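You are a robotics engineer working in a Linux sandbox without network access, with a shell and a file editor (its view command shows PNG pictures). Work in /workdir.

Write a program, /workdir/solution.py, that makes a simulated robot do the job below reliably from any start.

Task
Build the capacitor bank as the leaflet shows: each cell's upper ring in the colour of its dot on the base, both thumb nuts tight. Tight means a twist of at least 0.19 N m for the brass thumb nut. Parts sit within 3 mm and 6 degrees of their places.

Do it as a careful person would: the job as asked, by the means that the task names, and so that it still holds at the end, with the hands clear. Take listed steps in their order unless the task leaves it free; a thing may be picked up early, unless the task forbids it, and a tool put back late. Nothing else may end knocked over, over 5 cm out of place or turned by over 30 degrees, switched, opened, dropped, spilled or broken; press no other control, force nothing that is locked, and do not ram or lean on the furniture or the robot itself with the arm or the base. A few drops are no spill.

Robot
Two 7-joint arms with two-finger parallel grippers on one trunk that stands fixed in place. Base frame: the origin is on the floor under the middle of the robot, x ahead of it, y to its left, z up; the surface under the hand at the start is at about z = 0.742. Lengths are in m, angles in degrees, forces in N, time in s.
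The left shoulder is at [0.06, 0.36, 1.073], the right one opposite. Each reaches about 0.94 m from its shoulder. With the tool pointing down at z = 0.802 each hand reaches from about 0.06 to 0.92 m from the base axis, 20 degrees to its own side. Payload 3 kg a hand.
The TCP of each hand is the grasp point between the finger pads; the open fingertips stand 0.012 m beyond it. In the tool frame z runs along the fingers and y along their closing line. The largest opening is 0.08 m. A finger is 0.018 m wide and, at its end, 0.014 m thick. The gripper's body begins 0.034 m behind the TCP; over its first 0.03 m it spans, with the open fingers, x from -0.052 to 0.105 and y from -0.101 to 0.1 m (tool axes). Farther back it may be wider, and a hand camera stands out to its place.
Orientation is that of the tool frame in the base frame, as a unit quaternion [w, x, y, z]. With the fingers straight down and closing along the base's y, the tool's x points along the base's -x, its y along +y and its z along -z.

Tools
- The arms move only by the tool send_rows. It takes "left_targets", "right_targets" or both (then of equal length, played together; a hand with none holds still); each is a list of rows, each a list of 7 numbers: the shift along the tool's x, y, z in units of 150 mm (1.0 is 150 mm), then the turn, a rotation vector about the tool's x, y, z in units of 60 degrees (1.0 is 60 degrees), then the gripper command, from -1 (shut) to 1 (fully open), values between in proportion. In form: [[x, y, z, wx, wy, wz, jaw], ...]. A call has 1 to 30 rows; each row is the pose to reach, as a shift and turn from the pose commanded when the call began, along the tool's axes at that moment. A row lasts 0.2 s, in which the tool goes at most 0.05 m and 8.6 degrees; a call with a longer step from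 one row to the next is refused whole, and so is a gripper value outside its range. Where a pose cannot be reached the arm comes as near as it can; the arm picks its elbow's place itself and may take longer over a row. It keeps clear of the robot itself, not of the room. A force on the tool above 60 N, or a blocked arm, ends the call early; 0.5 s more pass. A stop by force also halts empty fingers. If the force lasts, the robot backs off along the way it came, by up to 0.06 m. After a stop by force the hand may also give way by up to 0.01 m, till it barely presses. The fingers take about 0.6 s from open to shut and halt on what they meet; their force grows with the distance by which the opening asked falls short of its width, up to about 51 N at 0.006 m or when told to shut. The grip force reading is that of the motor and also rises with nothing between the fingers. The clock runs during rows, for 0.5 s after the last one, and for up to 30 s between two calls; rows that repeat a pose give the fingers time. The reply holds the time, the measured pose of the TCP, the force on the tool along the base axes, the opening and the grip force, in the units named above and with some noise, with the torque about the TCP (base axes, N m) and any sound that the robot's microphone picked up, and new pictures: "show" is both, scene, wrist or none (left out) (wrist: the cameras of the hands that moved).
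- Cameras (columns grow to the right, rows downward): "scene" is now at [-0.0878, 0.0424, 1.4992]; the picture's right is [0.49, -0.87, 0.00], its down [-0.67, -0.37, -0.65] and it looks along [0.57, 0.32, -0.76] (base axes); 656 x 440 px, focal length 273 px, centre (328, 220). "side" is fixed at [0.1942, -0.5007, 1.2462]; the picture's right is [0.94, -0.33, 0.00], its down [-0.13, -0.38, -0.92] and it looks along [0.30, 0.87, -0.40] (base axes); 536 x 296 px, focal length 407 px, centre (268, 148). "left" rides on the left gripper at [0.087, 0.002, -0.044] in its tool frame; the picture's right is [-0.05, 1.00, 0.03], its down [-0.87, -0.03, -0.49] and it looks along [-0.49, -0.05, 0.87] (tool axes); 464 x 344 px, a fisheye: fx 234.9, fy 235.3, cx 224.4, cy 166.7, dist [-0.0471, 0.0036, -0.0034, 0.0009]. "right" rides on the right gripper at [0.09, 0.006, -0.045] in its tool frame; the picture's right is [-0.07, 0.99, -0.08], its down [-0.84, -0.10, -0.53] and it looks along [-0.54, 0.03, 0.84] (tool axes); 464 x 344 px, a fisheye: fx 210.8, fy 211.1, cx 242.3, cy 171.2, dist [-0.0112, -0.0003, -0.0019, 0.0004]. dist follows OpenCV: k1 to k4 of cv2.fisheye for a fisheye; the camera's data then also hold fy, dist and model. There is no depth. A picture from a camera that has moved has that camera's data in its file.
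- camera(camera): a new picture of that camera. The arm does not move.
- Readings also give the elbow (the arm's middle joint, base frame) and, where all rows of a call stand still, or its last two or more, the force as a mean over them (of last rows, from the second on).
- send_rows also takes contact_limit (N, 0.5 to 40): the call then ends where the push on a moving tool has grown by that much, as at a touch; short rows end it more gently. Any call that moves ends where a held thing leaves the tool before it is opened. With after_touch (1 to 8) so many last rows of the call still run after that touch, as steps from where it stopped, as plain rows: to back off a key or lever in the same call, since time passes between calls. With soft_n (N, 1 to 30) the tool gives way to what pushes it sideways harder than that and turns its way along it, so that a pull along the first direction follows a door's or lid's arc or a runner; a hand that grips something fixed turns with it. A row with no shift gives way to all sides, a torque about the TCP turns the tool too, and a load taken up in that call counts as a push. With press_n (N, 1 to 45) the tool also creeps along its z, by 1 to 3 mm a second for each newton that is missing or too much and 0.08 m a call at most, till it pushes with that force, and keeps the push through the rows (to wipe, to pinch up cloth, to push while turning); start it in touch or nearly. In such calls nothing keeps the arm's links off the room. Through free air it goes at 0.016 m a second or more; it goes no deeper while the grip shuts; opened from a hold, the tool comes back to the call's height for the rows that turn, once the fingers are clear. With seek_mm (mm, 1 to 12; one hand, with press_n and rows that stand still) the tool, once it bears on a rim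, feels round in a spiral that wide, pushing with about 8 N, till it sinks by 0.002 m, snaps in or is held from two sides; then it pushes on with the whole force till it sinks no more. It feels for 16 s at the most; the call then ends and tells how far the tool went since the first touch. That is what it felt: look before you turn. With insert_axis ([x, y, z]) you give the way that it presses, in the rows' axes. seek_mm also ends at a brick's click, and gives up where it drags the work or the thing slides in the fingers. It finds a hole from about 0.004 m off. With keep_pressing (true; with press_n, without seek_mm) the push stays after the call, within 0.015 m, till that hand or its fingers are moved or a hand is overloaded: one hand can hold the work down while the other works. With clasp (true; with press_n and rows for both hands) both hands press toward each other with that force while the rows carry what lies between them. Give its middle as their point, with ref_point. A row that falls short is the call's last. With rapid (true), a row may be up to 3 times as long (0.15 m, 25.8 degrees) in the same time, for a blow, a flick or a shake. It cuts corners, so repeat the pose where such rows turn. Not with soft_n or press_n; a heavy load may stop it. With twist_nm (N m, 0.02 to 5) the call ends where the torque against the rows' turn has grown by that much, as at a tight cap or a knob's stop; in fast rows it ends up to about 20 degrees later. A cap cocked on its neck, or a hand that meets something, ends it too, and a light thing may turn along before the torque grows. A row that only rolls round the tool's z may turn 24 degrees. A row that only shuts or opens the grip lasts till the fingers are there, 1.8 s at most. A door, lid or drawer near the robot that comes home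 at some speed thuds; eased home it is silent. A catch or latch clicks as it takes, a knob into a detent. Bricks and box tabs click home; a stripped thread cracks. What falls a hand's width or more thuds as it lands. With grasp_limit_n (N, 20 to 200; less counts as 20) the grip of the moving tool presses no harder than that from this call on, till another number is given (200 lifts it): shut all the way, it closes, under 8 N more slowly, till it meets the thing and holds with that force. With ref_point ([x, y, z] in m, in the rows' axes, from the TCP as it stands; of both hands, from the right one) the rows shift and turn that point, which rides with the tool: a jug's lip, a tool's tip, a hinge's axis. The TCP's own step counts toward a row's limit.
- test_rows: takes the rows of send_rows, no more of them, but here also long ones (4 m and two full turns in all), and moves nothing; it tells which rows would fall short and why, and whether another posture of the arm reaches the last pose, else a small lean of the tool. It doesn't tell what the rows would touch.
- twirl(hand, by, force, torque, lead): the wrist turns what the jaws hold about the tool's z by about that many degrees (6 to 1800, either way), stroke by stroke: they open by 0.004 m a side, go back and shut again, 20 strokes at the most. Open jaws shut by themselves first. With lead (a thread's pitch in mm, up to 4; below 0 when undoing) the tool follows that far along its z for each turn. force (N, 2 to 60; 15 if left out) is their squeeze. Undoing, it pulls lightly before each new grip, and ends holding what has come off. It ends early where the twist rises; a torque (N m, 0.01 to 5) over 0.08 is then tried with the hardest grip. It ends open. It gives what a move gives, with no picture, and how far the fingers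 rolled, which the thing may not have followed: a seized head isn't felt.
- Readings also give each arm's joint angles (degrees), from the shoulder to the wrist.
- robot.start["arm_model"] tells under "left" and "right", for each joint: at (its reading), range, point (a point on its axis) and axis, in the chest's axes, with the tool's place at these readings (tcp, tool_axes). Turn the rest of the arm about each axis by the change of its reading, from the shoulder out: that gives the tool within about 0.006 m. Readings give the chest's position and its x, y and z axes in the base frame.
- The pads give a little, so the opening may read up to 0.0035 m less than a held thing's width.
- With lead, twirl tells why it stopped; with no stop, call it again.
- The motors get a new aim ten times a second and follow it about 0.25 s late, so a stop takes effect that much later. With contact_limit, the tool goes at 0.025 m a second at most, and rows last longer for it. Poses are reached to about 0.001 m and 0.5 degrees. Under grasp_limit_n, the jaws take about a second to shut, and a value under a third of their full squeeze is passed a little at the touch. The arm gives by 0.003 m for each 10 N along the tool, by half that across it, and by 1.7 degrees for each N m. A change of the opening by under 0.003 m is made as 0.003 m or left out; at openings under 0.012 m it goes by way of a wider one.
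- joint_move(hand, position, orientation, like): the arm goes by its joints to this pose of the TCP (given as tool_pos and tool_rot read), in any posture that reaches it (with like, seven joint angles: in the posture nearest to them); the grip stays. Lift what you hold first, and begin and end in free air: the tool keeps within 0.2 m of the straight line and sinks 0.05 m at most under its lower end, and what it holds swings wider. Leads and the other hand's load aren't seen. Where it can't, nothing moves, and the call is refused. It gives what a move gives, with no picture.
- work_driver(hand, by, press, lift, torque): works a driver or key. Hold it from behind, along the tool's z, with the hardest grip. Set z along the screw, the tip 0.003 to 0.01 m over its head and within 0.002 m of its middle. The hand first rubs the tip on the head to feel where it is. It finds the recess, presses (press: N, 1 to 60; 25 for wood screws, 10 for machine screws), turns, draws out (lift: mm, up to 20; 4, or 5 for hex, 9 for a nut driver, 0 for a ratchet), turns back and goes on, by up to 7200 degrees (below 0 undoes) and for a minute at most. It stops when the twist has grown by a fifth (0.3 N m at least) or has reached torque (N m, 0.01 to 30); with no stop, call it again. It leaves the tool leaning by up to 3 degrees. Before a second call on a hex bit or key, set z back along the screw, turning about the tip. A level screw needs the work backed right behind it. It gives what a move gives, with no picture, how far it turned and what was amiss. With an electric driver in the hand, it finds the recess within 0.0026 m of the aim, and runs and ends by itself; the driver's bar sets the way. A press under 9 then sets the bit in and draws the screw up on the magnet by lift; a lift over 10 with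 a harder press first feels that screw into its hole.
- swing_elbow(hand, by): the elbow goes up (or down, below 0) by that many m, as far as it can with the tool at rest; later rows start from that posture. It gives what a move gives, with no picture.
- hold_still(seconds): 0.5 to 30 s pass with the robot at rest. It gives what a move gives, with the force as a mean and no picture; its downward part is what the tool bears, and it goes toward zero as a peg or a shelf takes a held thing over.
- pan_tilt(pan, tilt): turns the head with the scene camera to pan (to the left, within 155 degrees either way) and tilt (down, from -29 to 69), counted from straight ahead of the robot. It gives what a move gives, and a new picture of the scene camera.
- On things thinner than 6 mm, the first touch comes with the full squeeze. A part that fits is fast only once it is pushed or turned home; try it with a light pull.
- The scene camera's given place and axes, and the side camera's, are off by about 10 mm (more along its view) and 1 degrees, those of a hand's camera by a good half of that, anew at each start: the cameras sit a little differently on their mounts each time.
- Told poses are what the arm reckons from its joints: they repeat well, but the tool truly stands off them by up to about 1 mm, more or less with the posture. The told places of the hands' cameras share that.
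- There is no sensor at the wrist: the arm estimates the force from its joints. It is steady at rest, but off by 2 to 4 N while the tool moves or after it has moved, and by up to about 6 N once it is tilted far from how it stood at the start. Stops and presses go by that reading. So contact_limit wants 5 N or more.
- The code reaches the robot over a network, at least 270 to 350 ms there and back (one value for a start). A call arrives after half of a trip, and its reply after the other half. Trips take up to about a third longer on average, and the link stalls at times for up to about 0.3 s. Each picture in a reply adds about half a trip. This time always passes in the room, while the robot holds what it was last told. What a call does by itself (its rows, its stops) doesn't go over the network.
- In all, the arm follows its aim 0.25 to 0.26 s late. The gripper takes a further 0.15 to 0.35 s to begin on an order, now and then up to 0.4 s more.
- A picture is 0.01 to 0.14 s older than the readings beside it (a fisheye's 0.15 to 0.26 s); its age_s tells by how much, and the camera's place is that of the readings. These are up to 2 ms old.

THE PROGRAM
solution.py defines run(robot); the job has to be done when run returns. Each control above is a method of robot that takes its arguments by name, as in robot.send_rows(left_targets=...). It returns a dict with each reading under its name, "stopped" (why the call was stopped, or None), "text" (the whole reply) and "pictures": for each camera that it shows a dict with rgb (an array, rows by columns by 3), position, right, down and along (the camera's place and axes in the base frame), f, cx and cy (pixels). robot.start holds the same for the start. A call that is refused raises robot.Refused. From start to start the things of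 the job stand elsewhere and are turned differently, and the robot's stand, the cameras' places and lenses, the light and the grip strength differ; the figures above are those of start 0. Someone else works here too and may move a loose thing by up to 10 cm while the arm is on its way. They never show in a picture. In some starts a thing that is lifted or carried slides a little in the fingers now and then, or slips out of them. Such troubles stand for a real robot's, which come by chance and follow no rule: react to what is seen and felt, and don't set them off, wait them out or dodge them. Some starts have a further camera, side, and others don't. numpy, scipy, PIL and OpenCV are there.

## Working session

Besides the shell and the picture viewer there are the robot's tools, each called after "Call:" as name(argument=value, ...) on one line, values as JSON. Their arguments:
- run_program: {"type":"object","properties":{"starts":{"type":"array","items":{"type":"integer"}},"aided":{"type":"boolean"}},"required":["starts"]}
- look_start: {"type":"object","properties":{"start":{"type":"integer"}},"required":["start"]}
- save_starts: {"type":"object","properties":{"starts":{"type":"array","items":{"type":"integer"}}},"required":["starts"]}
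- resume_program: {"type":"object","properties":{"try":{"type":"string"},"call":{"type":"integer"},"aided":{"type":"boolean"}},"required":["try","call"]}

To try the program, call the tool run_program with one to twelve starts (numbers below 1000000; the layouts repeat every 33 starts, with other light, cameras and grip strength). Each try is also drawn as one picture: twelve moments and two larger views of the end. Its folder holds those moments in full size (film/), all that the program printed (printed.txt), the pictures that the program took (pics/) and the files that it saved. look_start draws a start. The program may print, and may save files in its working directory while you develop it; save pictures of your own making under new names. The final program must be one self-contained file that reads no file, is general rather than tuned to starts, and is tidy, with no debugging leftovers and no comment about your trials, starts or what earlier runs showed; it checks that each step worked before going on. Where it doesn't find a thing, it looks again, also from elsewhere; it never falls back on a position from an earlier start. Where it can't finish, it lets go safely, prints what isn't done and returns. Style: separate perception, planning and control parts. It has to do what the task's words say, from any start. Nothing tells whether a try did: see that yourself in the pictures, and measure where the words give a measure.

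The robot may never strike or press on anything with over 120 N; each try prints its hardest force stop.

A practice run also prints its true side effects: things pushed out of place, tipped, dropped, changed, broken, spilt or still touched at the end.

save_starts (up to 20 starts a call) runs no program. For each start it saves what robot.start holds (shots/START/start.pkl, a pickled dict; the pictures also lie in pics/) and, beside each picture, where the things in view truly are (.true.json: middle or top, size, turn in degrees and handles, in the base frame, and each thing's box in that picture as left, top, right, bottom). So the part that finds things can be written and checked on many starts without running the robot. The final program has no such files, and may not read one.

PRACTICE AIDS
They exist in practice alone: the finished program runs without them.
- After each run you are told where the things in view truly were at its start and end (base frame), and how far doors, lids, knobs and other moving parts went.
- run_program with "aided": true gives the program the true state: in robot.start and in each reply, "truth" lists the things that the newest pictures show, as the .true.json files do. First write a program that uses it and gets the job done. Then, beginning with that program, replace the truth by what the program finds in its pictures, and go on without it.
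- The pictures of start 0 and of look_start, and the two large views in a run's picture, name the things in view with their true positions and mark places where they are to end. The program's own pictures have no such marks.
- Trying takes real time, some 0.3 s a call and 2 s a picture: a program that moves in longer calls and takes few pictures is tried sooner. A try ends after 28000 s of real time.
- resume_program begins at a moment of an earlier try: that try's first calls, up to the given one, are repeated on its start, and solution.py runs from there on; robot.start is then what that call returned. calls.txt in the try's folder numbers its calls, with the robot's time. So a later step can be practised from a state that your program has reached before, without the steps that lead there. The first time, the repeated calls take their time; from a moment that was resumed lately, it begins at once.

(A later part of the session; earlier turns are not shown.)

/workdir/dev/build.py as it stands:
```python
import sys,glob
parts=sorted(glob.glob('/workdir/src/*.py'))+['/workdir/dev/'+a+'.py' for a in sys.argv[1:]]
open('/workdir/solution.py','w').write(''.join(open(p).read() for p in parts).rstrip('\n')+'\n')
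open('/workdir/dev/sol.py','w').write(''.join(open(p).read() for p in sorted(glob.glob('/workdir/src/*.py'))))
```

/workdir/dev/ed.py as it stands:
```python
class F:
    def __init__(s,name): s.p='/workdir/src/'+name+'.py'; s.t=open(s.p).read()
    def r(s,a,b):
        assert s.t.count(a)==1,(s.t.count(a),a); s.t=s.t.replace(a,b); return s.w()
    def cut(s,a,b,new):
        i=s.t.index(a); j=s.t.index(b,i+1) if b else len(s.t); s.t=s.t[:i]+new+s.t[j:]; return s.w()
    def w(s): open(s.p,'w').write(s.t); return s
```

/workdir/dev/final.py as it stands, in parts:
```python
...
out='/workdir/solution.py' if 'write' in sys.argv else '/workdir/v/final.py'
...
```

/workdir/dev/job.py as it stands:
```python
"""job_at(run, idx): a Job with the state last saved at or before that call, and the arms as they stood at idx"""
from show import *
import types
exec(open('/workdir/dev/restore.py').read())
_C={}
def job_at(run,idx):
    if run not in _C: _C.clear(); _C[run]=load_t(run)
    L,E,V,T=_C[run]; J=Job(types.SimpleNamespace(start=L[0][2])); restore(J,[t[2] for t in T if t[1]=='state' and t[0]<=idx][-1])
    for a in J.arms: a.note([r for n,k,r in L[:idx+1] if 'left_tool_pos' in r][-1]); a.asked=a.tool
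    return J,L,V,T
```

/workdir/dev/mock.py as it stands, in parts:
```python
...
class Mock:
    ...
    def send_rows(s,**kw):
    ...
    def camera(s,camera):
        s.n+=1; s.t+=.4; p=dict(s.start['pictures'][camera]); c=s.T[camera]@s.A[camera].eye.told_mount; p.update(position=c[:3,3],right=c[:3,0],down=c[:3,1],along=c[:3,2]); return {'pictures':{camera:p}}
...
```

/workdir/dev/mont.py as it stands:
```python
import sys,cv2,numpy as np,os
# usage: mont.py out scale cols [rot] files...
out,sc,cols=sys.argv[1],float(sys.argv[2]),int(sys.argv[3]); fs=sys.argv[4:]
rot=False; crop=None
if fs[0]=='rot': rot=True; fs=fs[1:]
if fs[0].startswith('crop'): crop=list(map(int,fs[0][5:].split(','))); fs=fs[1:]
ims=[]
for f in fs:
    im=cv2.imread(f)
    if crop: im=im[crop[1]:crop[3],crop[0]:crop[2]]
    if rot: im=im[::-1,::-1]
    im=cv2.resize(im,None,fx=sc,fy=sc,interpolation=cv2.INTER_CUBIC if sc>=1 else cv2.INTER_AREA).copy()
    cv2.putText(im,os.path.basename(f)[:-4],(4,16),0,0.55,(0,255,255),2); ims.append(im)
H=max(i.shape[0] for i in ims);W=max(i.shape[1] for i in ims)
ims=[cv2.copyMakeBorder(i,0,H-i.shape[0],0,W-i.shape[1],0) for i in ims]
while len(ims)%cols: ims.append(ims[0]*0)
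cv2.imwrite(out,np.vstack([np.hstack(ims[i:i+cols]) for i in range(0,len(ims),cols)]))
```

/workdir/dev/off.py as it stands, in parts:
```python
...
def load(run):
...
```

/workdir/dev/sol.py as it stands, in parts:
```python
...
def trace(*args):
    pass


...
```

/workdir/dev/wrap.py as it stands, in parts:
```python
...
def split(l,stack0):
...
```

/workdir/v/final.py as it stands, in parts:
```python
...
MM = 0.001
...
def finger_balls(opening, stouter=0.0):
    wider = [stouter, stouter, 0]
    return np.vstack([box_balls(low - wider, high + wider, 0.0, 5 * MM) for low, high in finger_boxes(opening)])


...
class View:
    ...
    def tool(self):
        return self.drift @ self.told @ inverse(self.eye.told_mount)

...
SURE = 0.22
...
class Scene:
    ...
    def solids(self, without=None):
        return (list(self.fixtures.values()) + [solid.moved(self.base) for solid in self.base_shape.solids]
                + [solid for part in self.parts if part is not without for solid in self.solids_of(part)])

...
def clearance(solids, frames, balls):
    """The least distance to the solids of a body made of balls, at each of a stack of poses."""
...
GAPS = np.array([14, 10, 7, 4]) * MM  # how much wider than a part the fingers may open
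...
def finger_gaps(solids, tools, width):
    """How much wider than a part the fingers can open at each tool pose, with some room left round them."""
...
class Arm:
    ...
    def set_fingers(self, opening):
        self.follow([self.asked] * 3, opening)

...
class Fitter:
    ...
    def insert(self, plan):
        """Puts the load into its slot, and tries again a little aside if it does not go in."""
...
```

View /workdir/v/m209.png

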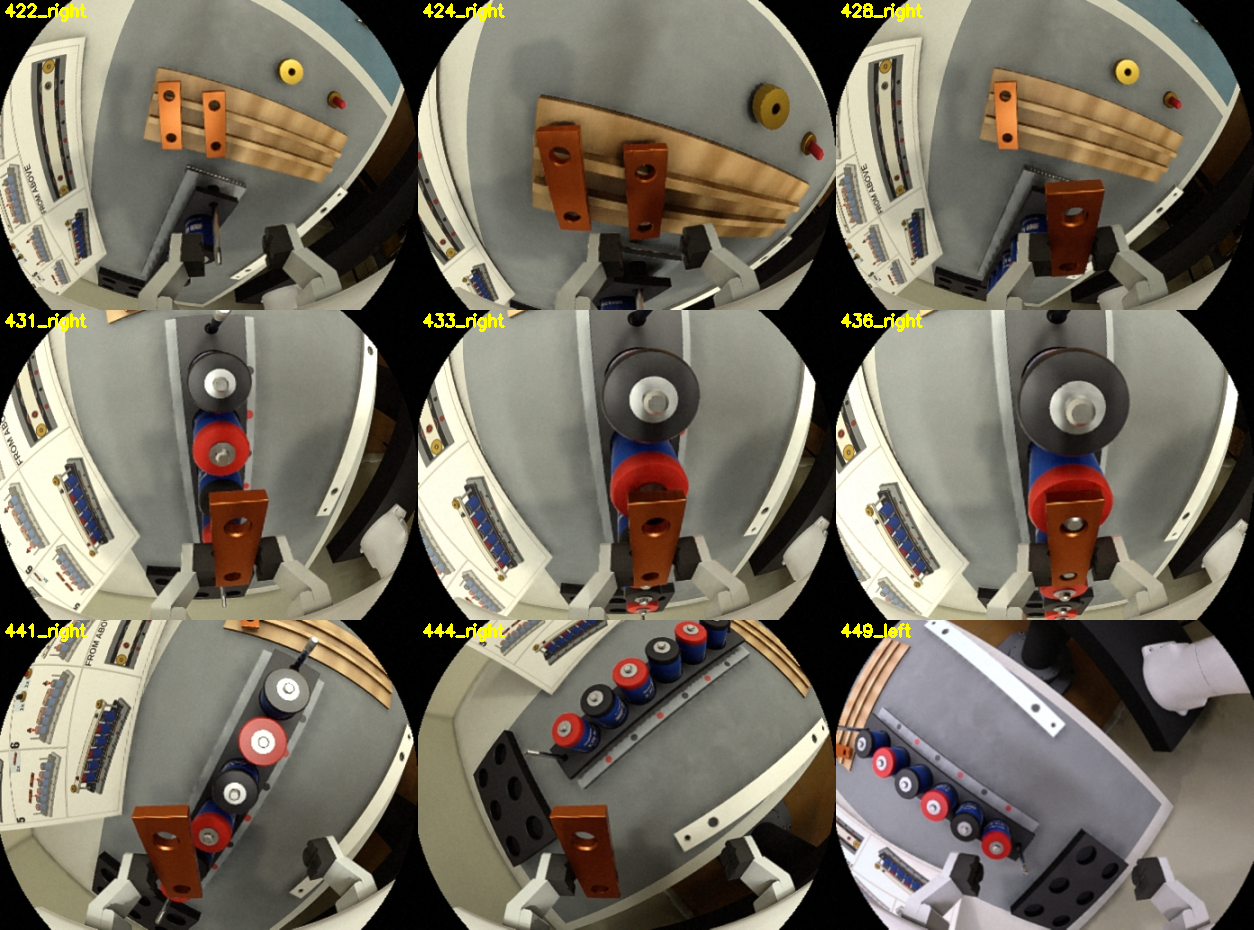

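```bash
cd /workdir; cd runs/033_start209/pics && python3 /workdir/dev/mont.py /workdir/v/m209.png 2 3 crop=110,180,330,340 428_right.png 436_right.png 444_right.png; cd ../../033_start265; ls pics | grep png | awk -F_ '$1>640 && $1<790' | tr '\n' ' '
```

```text
643_right.png 646_right.png 649_right.png 651_right.png 682_right.png 687_right.png 690_right.png 693_right.png 696_right.png 700_left.png 706_left.png 709_left.png 712_left.png 715_left.png 718_left.png 720_left.png 760_left.png 762_left.png 764_left.png 766_left.png 768_left.png 771_left.png 773_left.png 
```

View /workdir/v/m209.png

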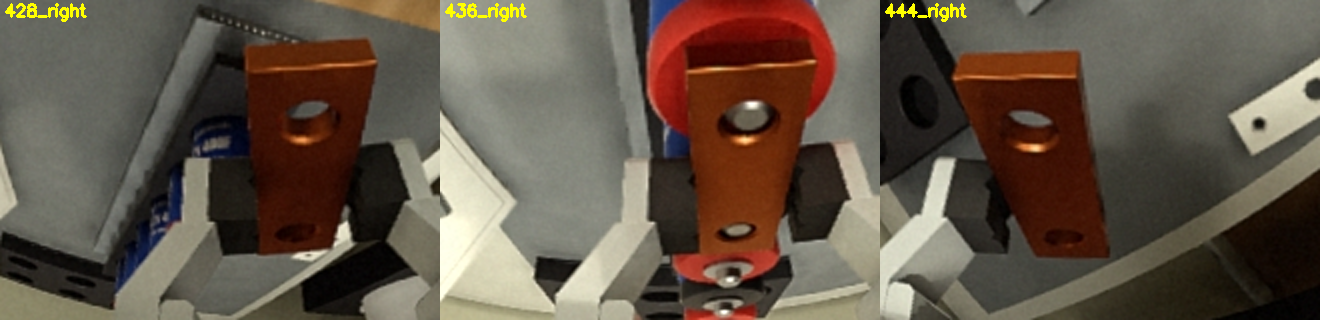

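```bash
cd /workdir; cp solution.py v/solution_033.py
cat > dev/xcling.py <<'EOF'
import numpy as np, cv2
def run(robot):
    n=[0]
    def go(tag,z,w,k=3,y=0):
        rows=[[0,y/150*(i+1)/k,z/150*(i+1)/k,0,0,0,w/40-1] for i in range(k)]
        r=robot.send_rows(right_targets=rows+rows[-1:]*(z!=0))
        print(tag,r['right_tool_pos'],r['right_force'],r['right_grip_width'],r.get('stopped'),r.get('heard'))
        p=robot.camera(camera='right')['pictures']['right']; cv2.imwrite(f'x{n[0]}_{tag}.png',p['rgb'][...,::-1]); n[0]+=1
    print(robot.start['right_tool_pos'],robot.start['right_force'],robot.start['right_grip_width'])
    go('open',0,31.6); go('up',-12,31.6); go('shut',0,0); go('down',12,0,8); go('open',0,31.6); go('up',-12,31.6)
EOF
cp dev/xcling.py solution.py; cd runs/033_start265/pics; python3 /workdir/dev/mont.py /workdir/v/m265.png 0.9 3 649_right.png 651_right.png 682_right.png 700_left.png 718_left.png 720_left.png
```

```text
(no output)
```

Call:
resume_program(try="033_start209", call=386, aided=true)

```text
start 209: the program ran to its end; ended at 996 s after 12 calls; force stops 0; side effects: the hand isn't clear of bank cell5; picture: runs/034_start209/film.png
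truly, at the start (base frame, m): blue cell middle [0.319, 0.464, 0.758], turned 111.0 degrees; blue cell middle [0.454, 0.5, 0.785], turned 134.0 degrees; blue cell middle [0.518, 0.587, 0.785], turned 148.0 degrees; blue cell middle [0.639, 0.329, 0.758], turned -24.0 degrees; blue cell middle [0.308, 0.554, 0.758], turned 122.0 degrees; blue cell middle [0.608, 0.525, 0.785], turned -137.0 degrees; copper link middle [0.482, -0.043, 0.756], turned -73.0 degrees; copper link middle [0.533, -0.02, 0.756], turned 105.0 degrees; copper link middle [0.588, -0.01, 0.756], turned -46.0 degrees; copper link middle [0.639, 0.013, 0.756], turned -50.0 degrees; copper link middle [0.681, 0.03, 0.756], turned -55.0 degrees; cell frame middle [0.436, 0.185, 0.744], turned 96.0 degrees; clamp bar middle [0.372, 0.134, 0.743], turned 97.0 degrees; red terminal post middle [0.541, -0.103, 0.751], turned 32.0 degrees; black terminal post middle [0.846, -0.062, 0.751], turned 50.0 degrees; brass thumb nut middle [0.763, -0.116, 0.746], turned -24.0 degrees
truly, at the end (base frame, m): blue cell middle [0.548, 0.258, 0.797], turned -35.0 degrees; blue cell middle [0.579, 0.124, 0.797], turned -103.0 degrees; blue cell middle [0.538, 0.302, 0.797], turned 149.0 degrees; blue cell middle [0.527, 0.346, 0.797], turned -31.0 degrees; blue cell middle [0.568, 0.168, 0.797], turned 149.0 degrees; blue cell middle [0.558, 0.213, 0.797], turned -114.0 degrees; copper link middle [0.573, 0.146, 0.757], turned -77.0 degrees; copper link middle [0.532, 0.324, 0.757], turned -76.0 degrees; copper link middle [0.553, 0.235, 0.757], turned -77.0 degrees; copper link middle [0.569, 0.192, 0.848], turned -76.0 degrees; copper link middle [0.683, 0.032, 0.756], turned -55.0 degrees; cell frame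 middle [0.553, 0.235, 0.776], turned 103.0 degrees; clamp bar middle [0.372, 0.134, 0.743], turned 97.0 degrees; red terminal post middle [0.541, -0.103, 0.751], turned 32.0 degrees; black terminal post middle [0.846, -0.062, 0.751], turned 50.0 degrees; brass thumb nut middle [0.763, -0.116, 0.746], turned -24.0 degrees
[0.564, 0.1907, 0.8466] [-0.5, -0.7, -0.1] 0.0205
open [0.564, 0.1908, 0.8462] [0.1, -1.1, 2.6] 0.0315 None None
up [0.5642, 0.1907, 0.8575] [0.1, -0.4, -3.0] 0.0315 None None
shut [0.5641, 0.1906, 0.857] [0.0, -0.4, -2.2] 0.0205 None None
down [0.5643, 0.1907, 0.8466] [-1.1, -1.6, 3.6] 0.0205 None None
open [0.5644, 0.1906, 0.8463] [-1.3, -1.8, 3.9] 0.0315 None None
up [0.5644, 0.1909, 0.8573] [-0.5, -1.8, -1.1] 0.0315 None None
```

View /workdir/v/m265.png

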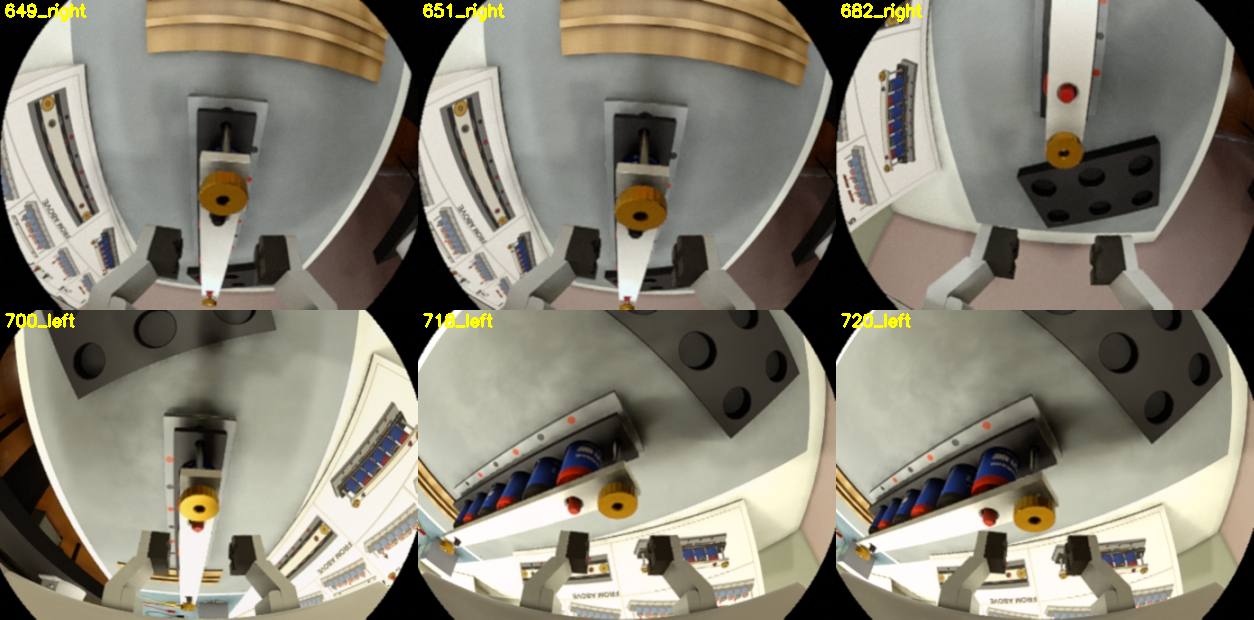

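```bash
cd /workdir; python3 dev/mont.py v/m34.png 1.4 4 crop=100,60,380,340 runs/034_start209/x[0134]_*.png
sed -i "s/^    go('open',0,31.6).*/    go('open',0,31.6); go('wider',0,40); go('wider',0,50); go('up',-12,50)/" dev/xcling.py; cp dev/xcling.py solution.py
```

```text
(no output)
```

View /workdir/v/m34.png

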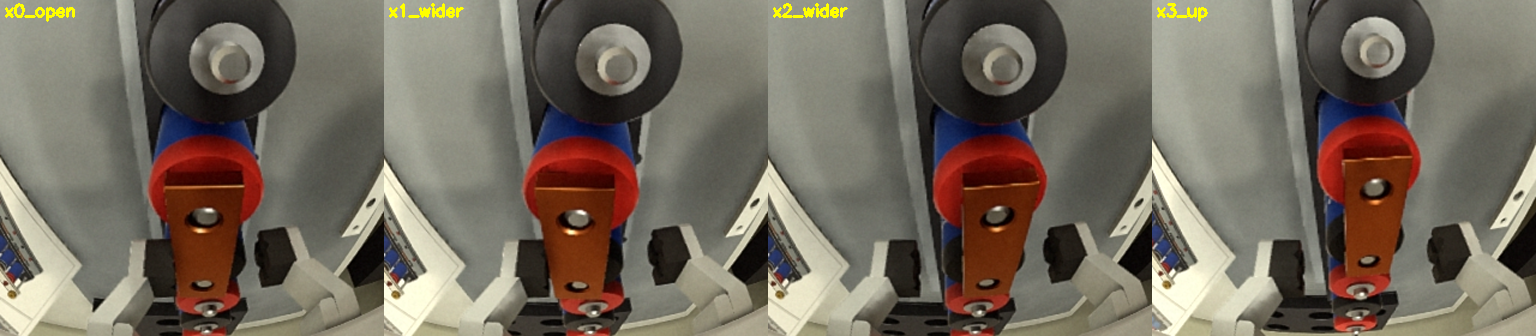

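Call:
resume_program(try="033_start209", call=386, aided=true)

```text
start 209: the program ran to its end; ended at 991 s after 8 calls; force stops 0; side effects: the hand isn't clear of bank cell5; picture: runs/035_start209/film.png
truly, at the start (base frame, m): blue cell middle [0.319, 0.464, 0.758], turned 111.0 degrees; blue cell middle [0.454, 0.5, 0.785], turned 134.0 degrees; blue cell middle [0.518, 0.587, 0.785], turned 148.0 degrees; blue cell middle [0.639, 0.329, 0.758], turned -24.0 degrees; blue cell middle [0.308, 0.554, 0.758], turned 122.0 degrees; blue cell middle [0.608, 0.525, 0.785], turned -137.0 degrees; copper link middle [0.482, -0.043, 0.756], turned -73.0 degrees; copper link middle [0.533, -0.02, 0.756], turned 105.0 degrees; copper link middle [0.588, -0.01, 0.756], turned -46.0 degrees; copper link middle [0.639, 0.013, 0.756], turned -50.0 degrees; copper link middle [0.681, 0.03, 0.756], turned -55.0 degrees; cell frame middle [0.436, 0.185, 0.744], turned 96.0 degrees; clamp bar middle [0.372, 0.134, 0.743], turned 97.0 degrees; red terminal post middle [0.541, -0.103, 0.751], turned 32.0 degrees; black terminal post middle [0.846, -0.062, 0.751], turned 50.0 degrees; brass thumb nut middle [0.763, -0.116, 0.746], turned -24.0 degrees
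truly, at the end (base frame, m): blue cell middle [0.547, 0.257, 0.797], turned -36.0 degrees; blue cell middle [0.578, 0.124, 0.797], turned -102.0 degrees; blue cell middle [0.537, 0.302, 0.797], turned 149.0 degrees; blue cell middle [0.527, 0.346, 0.797], turned -31.0 degrees; blue cell middle [0.567, 0.168, 0.797], turned 150.0 degrees; blue cell middle [0.557, 0.213, 0.797], turned -114.0 degrees; copper link middle [0.561, 0.19, 0.837], turned -77.0 degrees; copper link middle [0.683, 0.032, 0.756], turned -55.0 degrees; cell frame middle [0.552, 0.235, 0.776], turned 103.0 degrees; clamp bar middle [0.372, 0.134, 0.743], turned 97.0 degrees; red terminal post middle [0.541, -0.103, 0.751], turned 32.0 degrees; black terminal post middle [0.846, -0.062, 0.751], turned 50.0 degrees; brass thumb nut middle [0.763, -0.116, 0.746], turned -24.0 degrees; brass thumb nut middle [0.614, -0.082, 0.746], turned 75.0 degrees; bank base middle [0.552, 0.235, 0.8], turned -77.0 degrees; link board middle [0.587, -0.005, 0.746], turned -70.0 degrees
[0.564, 0.1907, 0.8466] [-0.5, -0.7, -0.1] 0.0205
open [0.564, 0.1908, 0.8462] [0.1, -1.1, 2.6] 0.0315 None None
wider [0.5636, 0.1909, 0.8458] [-0.2, -1.9, -0.4] 0.0395 None None
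wider [0.5636, 0.1909, 0.8459] [-1.2, -1.1, 0.1] 0.0496 None None
up [0.5637, 0.1906, 0.8582] [-0.4, -0.9, -1.4] 0.0496 None None
```

```bash
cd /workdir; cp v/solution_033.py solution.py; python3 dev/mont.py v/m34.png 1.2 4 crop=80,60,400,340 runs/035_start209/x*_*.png
for r in runs/029_* runs/023_* runs/022_*; do awk '/turning/{t=1} t&&/~see nut/{k=$1; if($NF>m[k]){m[k]=$NF;s[k]=$(NF-1)}} END{for(k in m) print m[k],s[k]}' $r/out.txt; done | sort -n | awk '{a[NR]=$0} END{print NR; for(i=1;i<=12;i++) printf "%s | ", a[i]; print a[int(NR/2)]}'; grep -n '"nut"' src/b_shapes.py; grep -n -A3 'def finger_balls' src/*.py
```

```text
198
0.25 0.75 | 0.29 0.81 | 0.30 0.80 | 0.32 0.70 | 0.32 0.74 | 0.33 0.66 | 0.36 0.69 | 0.36 0.75 | 0.37 0.69 | 0.38 0.72 | 0.41 0.64 | 0.41 0.67 | 0.65 0.81
169:         "red post": (20, 20, 22), "black post": (20, 20, 22), "nut": (26, 26, 13)}
170:COUNTS = {"link": 5, "frame": 1, "bar": 1, "cell": 6, "red post": 1, "black post": 1, "nut": 2}
230:        "nut": Shape(scale, 1.5).turned([(0, -6.5, ""), (3.8, -6.5, "brass"), (7, -6.5, "brass"), (7, -2.5, "brass"),
src/b_shapes.py:274:def finger_balls(opening, stouter=0.0):
src/b_shapes.py-275-    wider = [stouter, stouter, 0]
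src/b_shapes.py-276-    return np.vstack([box_balls(low - wider, high + wider, 0.0, 5 * MM) for low, high in finger_boxes(opening)])
src/b_shapes.py-277-
```

View /workdir/v/m34.png

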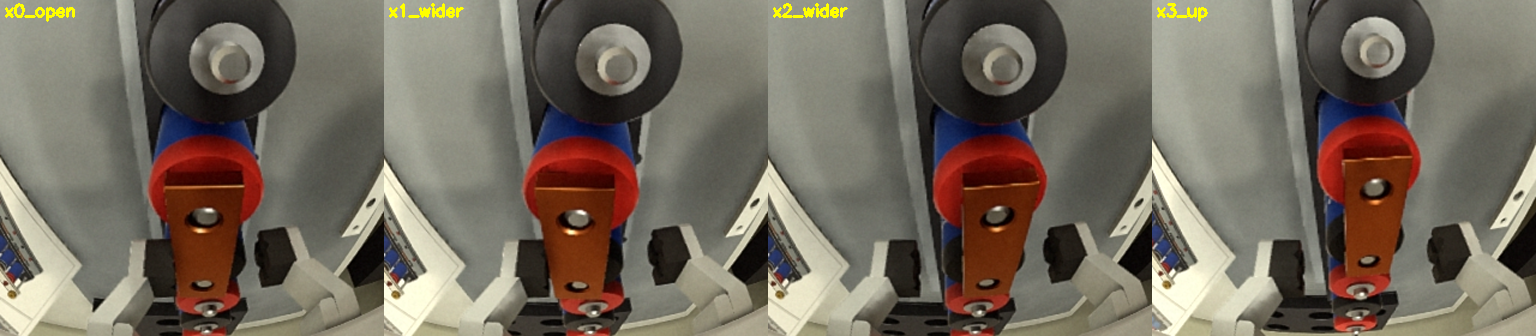

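```bash
cd /workdir; grep -c "not to be seen" runs/02[0-9]_*/out.txt | grep -v ':0'; grep -h "not to be seen" runs/02[0-9]_*/out.txt | sort | uniq -c; cd runs/033_start368/pics; ls | grep png | awk -F_ '$1>500 && $1<720' | grep right | tr '\n' ' '; python3 /workdir/dev/mont.py /workdir/v/m368.png 0.55 6 $(ls | grep png | awk -F_ '$1>500 && $1<720' | grep right | head -24)
```

```text
574_right.png 577_right.png 581_right.png 585_right.png 589_right.png 593_right.png 596_right.png 599_right.png 601_right.png 605_right.png 608_right.png 611_right.png 614_right.png 619_right.png 622_right.png 653_right.png 655_right.png 659_right.png 668_right.png 671_right.png 674_right.png 677_right.png 680_right.png 683_right.png 687_right.png 689_right.png 691_right.png 694_right.png 697_right.png 702_right.png 705_right.png 708_right.png 710_right.png 
```

View /workdir/v/m368.png

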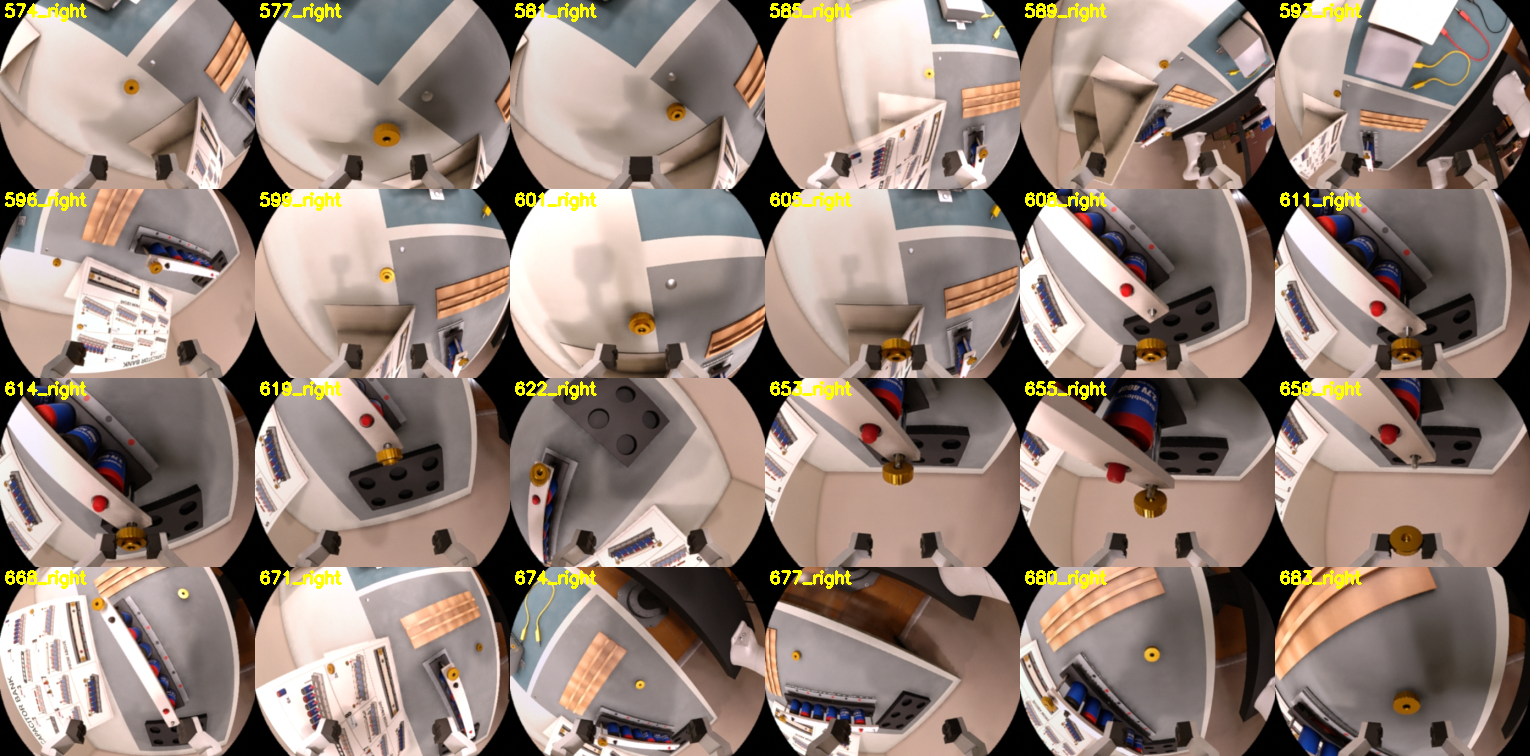

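```bash
cd /workdir && export OMP_NUM_THREADS=1 OPENBLAS_NUM_THREADS=1 && python3 - <<'EOF'
import sys; sys.path.insert(0,'dev')
from ed import F
F('g_plan').r('def finger_gaps(solids, tools, width):','def finger_gaps(solids, tools, width, choices=GAPS):').r('''    for gap in GAPS:
        if not gaps.all():''','''    for gap in choices:
        if not gaps.all():''')
f=F('j_job')
f.r('''        arm = plan.arm
        gap = finger_gaps(self.scene.solids(plan.part), arm.tool[None], plan.grip.width)[0]
        arm.set_fingers(max(plan.grip.width, arm.opening) + np.clip(gap, GAPS[-1], GAPS[1]))
''','''        """Opens the fingers: wide for a link on cells, which tip some way before they pull it off a clinging pad."""
        arm, on_cells = plan.arm, plan.slot and plan.slot.kind == "link" and plan.slot.guides
        choices = [36 * MM, *GAPS] if on_cells else GAPS[1:]
        gap = finger_gaps(self.scene.solids(plan.part), arm.tool[None], plan.grip.width, choices)[0]
        arm.set_fingers(max(plan.grip.width, arm.opening) + max(gap, GAPS[-1]))
''')
f.r('''        for _ in range(4):
            stroke = self.planner.stroke(slot)''','''        for _ in range(8):
            stroke = self.planner.stroke(slot)''')
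f.r('''print(f"tight: the twist reads {np.mean(twists[-3:]):.2f} N m, the bank turned {dragged:.0f} degrees")''',
    '''print(f"tight: the twist rose to {np.convolve(twists, np.ones(3) / 3).max():.2f} N m")''')
F('e_find').r('''        return frame if sureness > SURE else None

    def bank''','''        return frame if sureness > 0.8 * SURE else None

    def bank''')
EOF
python3 dev/build.py && python3 dev/final.py write && cp -r src v/src_036
cat > dev/twide.py <<'EOF'
import sys,glob; sys.path.insert(0,'/workdir/dev')
from job import *
for r in sorted(glob.glob('/workdir/runs/029_*')):
    run=r.split('/')[-1]; T=pickle.load(open(r+'/trace.pkl','rb')); out=[]
    for t in [t for t in T if t[1]=='plan' and t[6] and 'upper' in t[6]]:
        J,L,V,_=job_at(run,t[0]); S=J.scene; w=20*S.unit
        out.append((round(finger_gaps(S.solids(),t[4][None],w,[36*MM,*GAPS])[0]*1e3), [round(clearance(S.solids(),t[4][None],finger_balls(w+g*MM))[0]*1e3,1) for g in (10,22,36)]))
        del J,L,V
    print(run,out,flush=True)
EOF
timeout 500 python3 dev/twide.py
```

```text
unused run 2552
unused __lt__ 1492
2560 lines; over 120/130/140: [0, 0, 0]
029_start135 [(36, [np.float64(3.5), np.float64(7.3), np.float64(13.0)]), (36, [np.float64(3.8), np.float64(7.5), np.float64(13.3)])]
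029_start138 [(36, [np.float64(3.5), np.float64(7.3), np.float64(13.1)]), (36, [np.float64(4.1), np.float64(7.8), np.float64(13.7)])]
029_start139 [(36, [np.float64(3.6), np.float64(7.5), np.float64(13.5)]), (36, [np.float64(2.9), np.float64(6.7), np.float64(12.6)])]
029_start140 [(36, [np.float64(4.7), np.float64(8.3), np.float64(13.3)]), (36, [np.float64(4.5), np.float64(8.1), np.float64(13.6)])]
029_start143 [(36, [np.float64(3.5), np.float64(7.1), np.float64(12.7)]), (36, [np.float64(3.9), np.float64(7.5), np.float64(13.1)])]
029_start146 [(36, [np.float64(4.1), np.float64(7.8), np.float64(13.4)]), (36, [np.float64(3.2), np.float64(7.1), np.float64(13.0)])]
029_start147 [(36, [np.float64(3.9), np.float64(7.4), np.float64(13.1)]), (36, [np.float64(4.1), np.float64(7.7), np.float64(13.3)])]
029_start151 [(36, [np.float64(4.2), np.float64(7.9), np.float64(13.6)]), (36, [np.float64(3.6), np.float64(7.3), np.float64(13.0)])]
029_start153 [(36, [np.float64(3.2), np.float64(6.8), np.float64(12.5)]), (36, [np.float64(8.0), np.float64(11.3), np.float64(15.9)])]
029_start159 [(36, [np.float64(3.5), np.float64(7.2), np.float64(13.0)]), (36, [np.float64(3.4), np.float64(6.9), np.float64(12.6)])]
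029_start160 []
029_start164 [(36, [np.float64(2.9), np.float64(6.5), np.float64(12.3)]), (36, [np.float64(3.2), np.float64(6.7), np.float64(12.4)])]
```

```bash
cd /workdir && python3 -c "import solution" && cp solution.py v/solution_036.py
```

```text
(no output)
```

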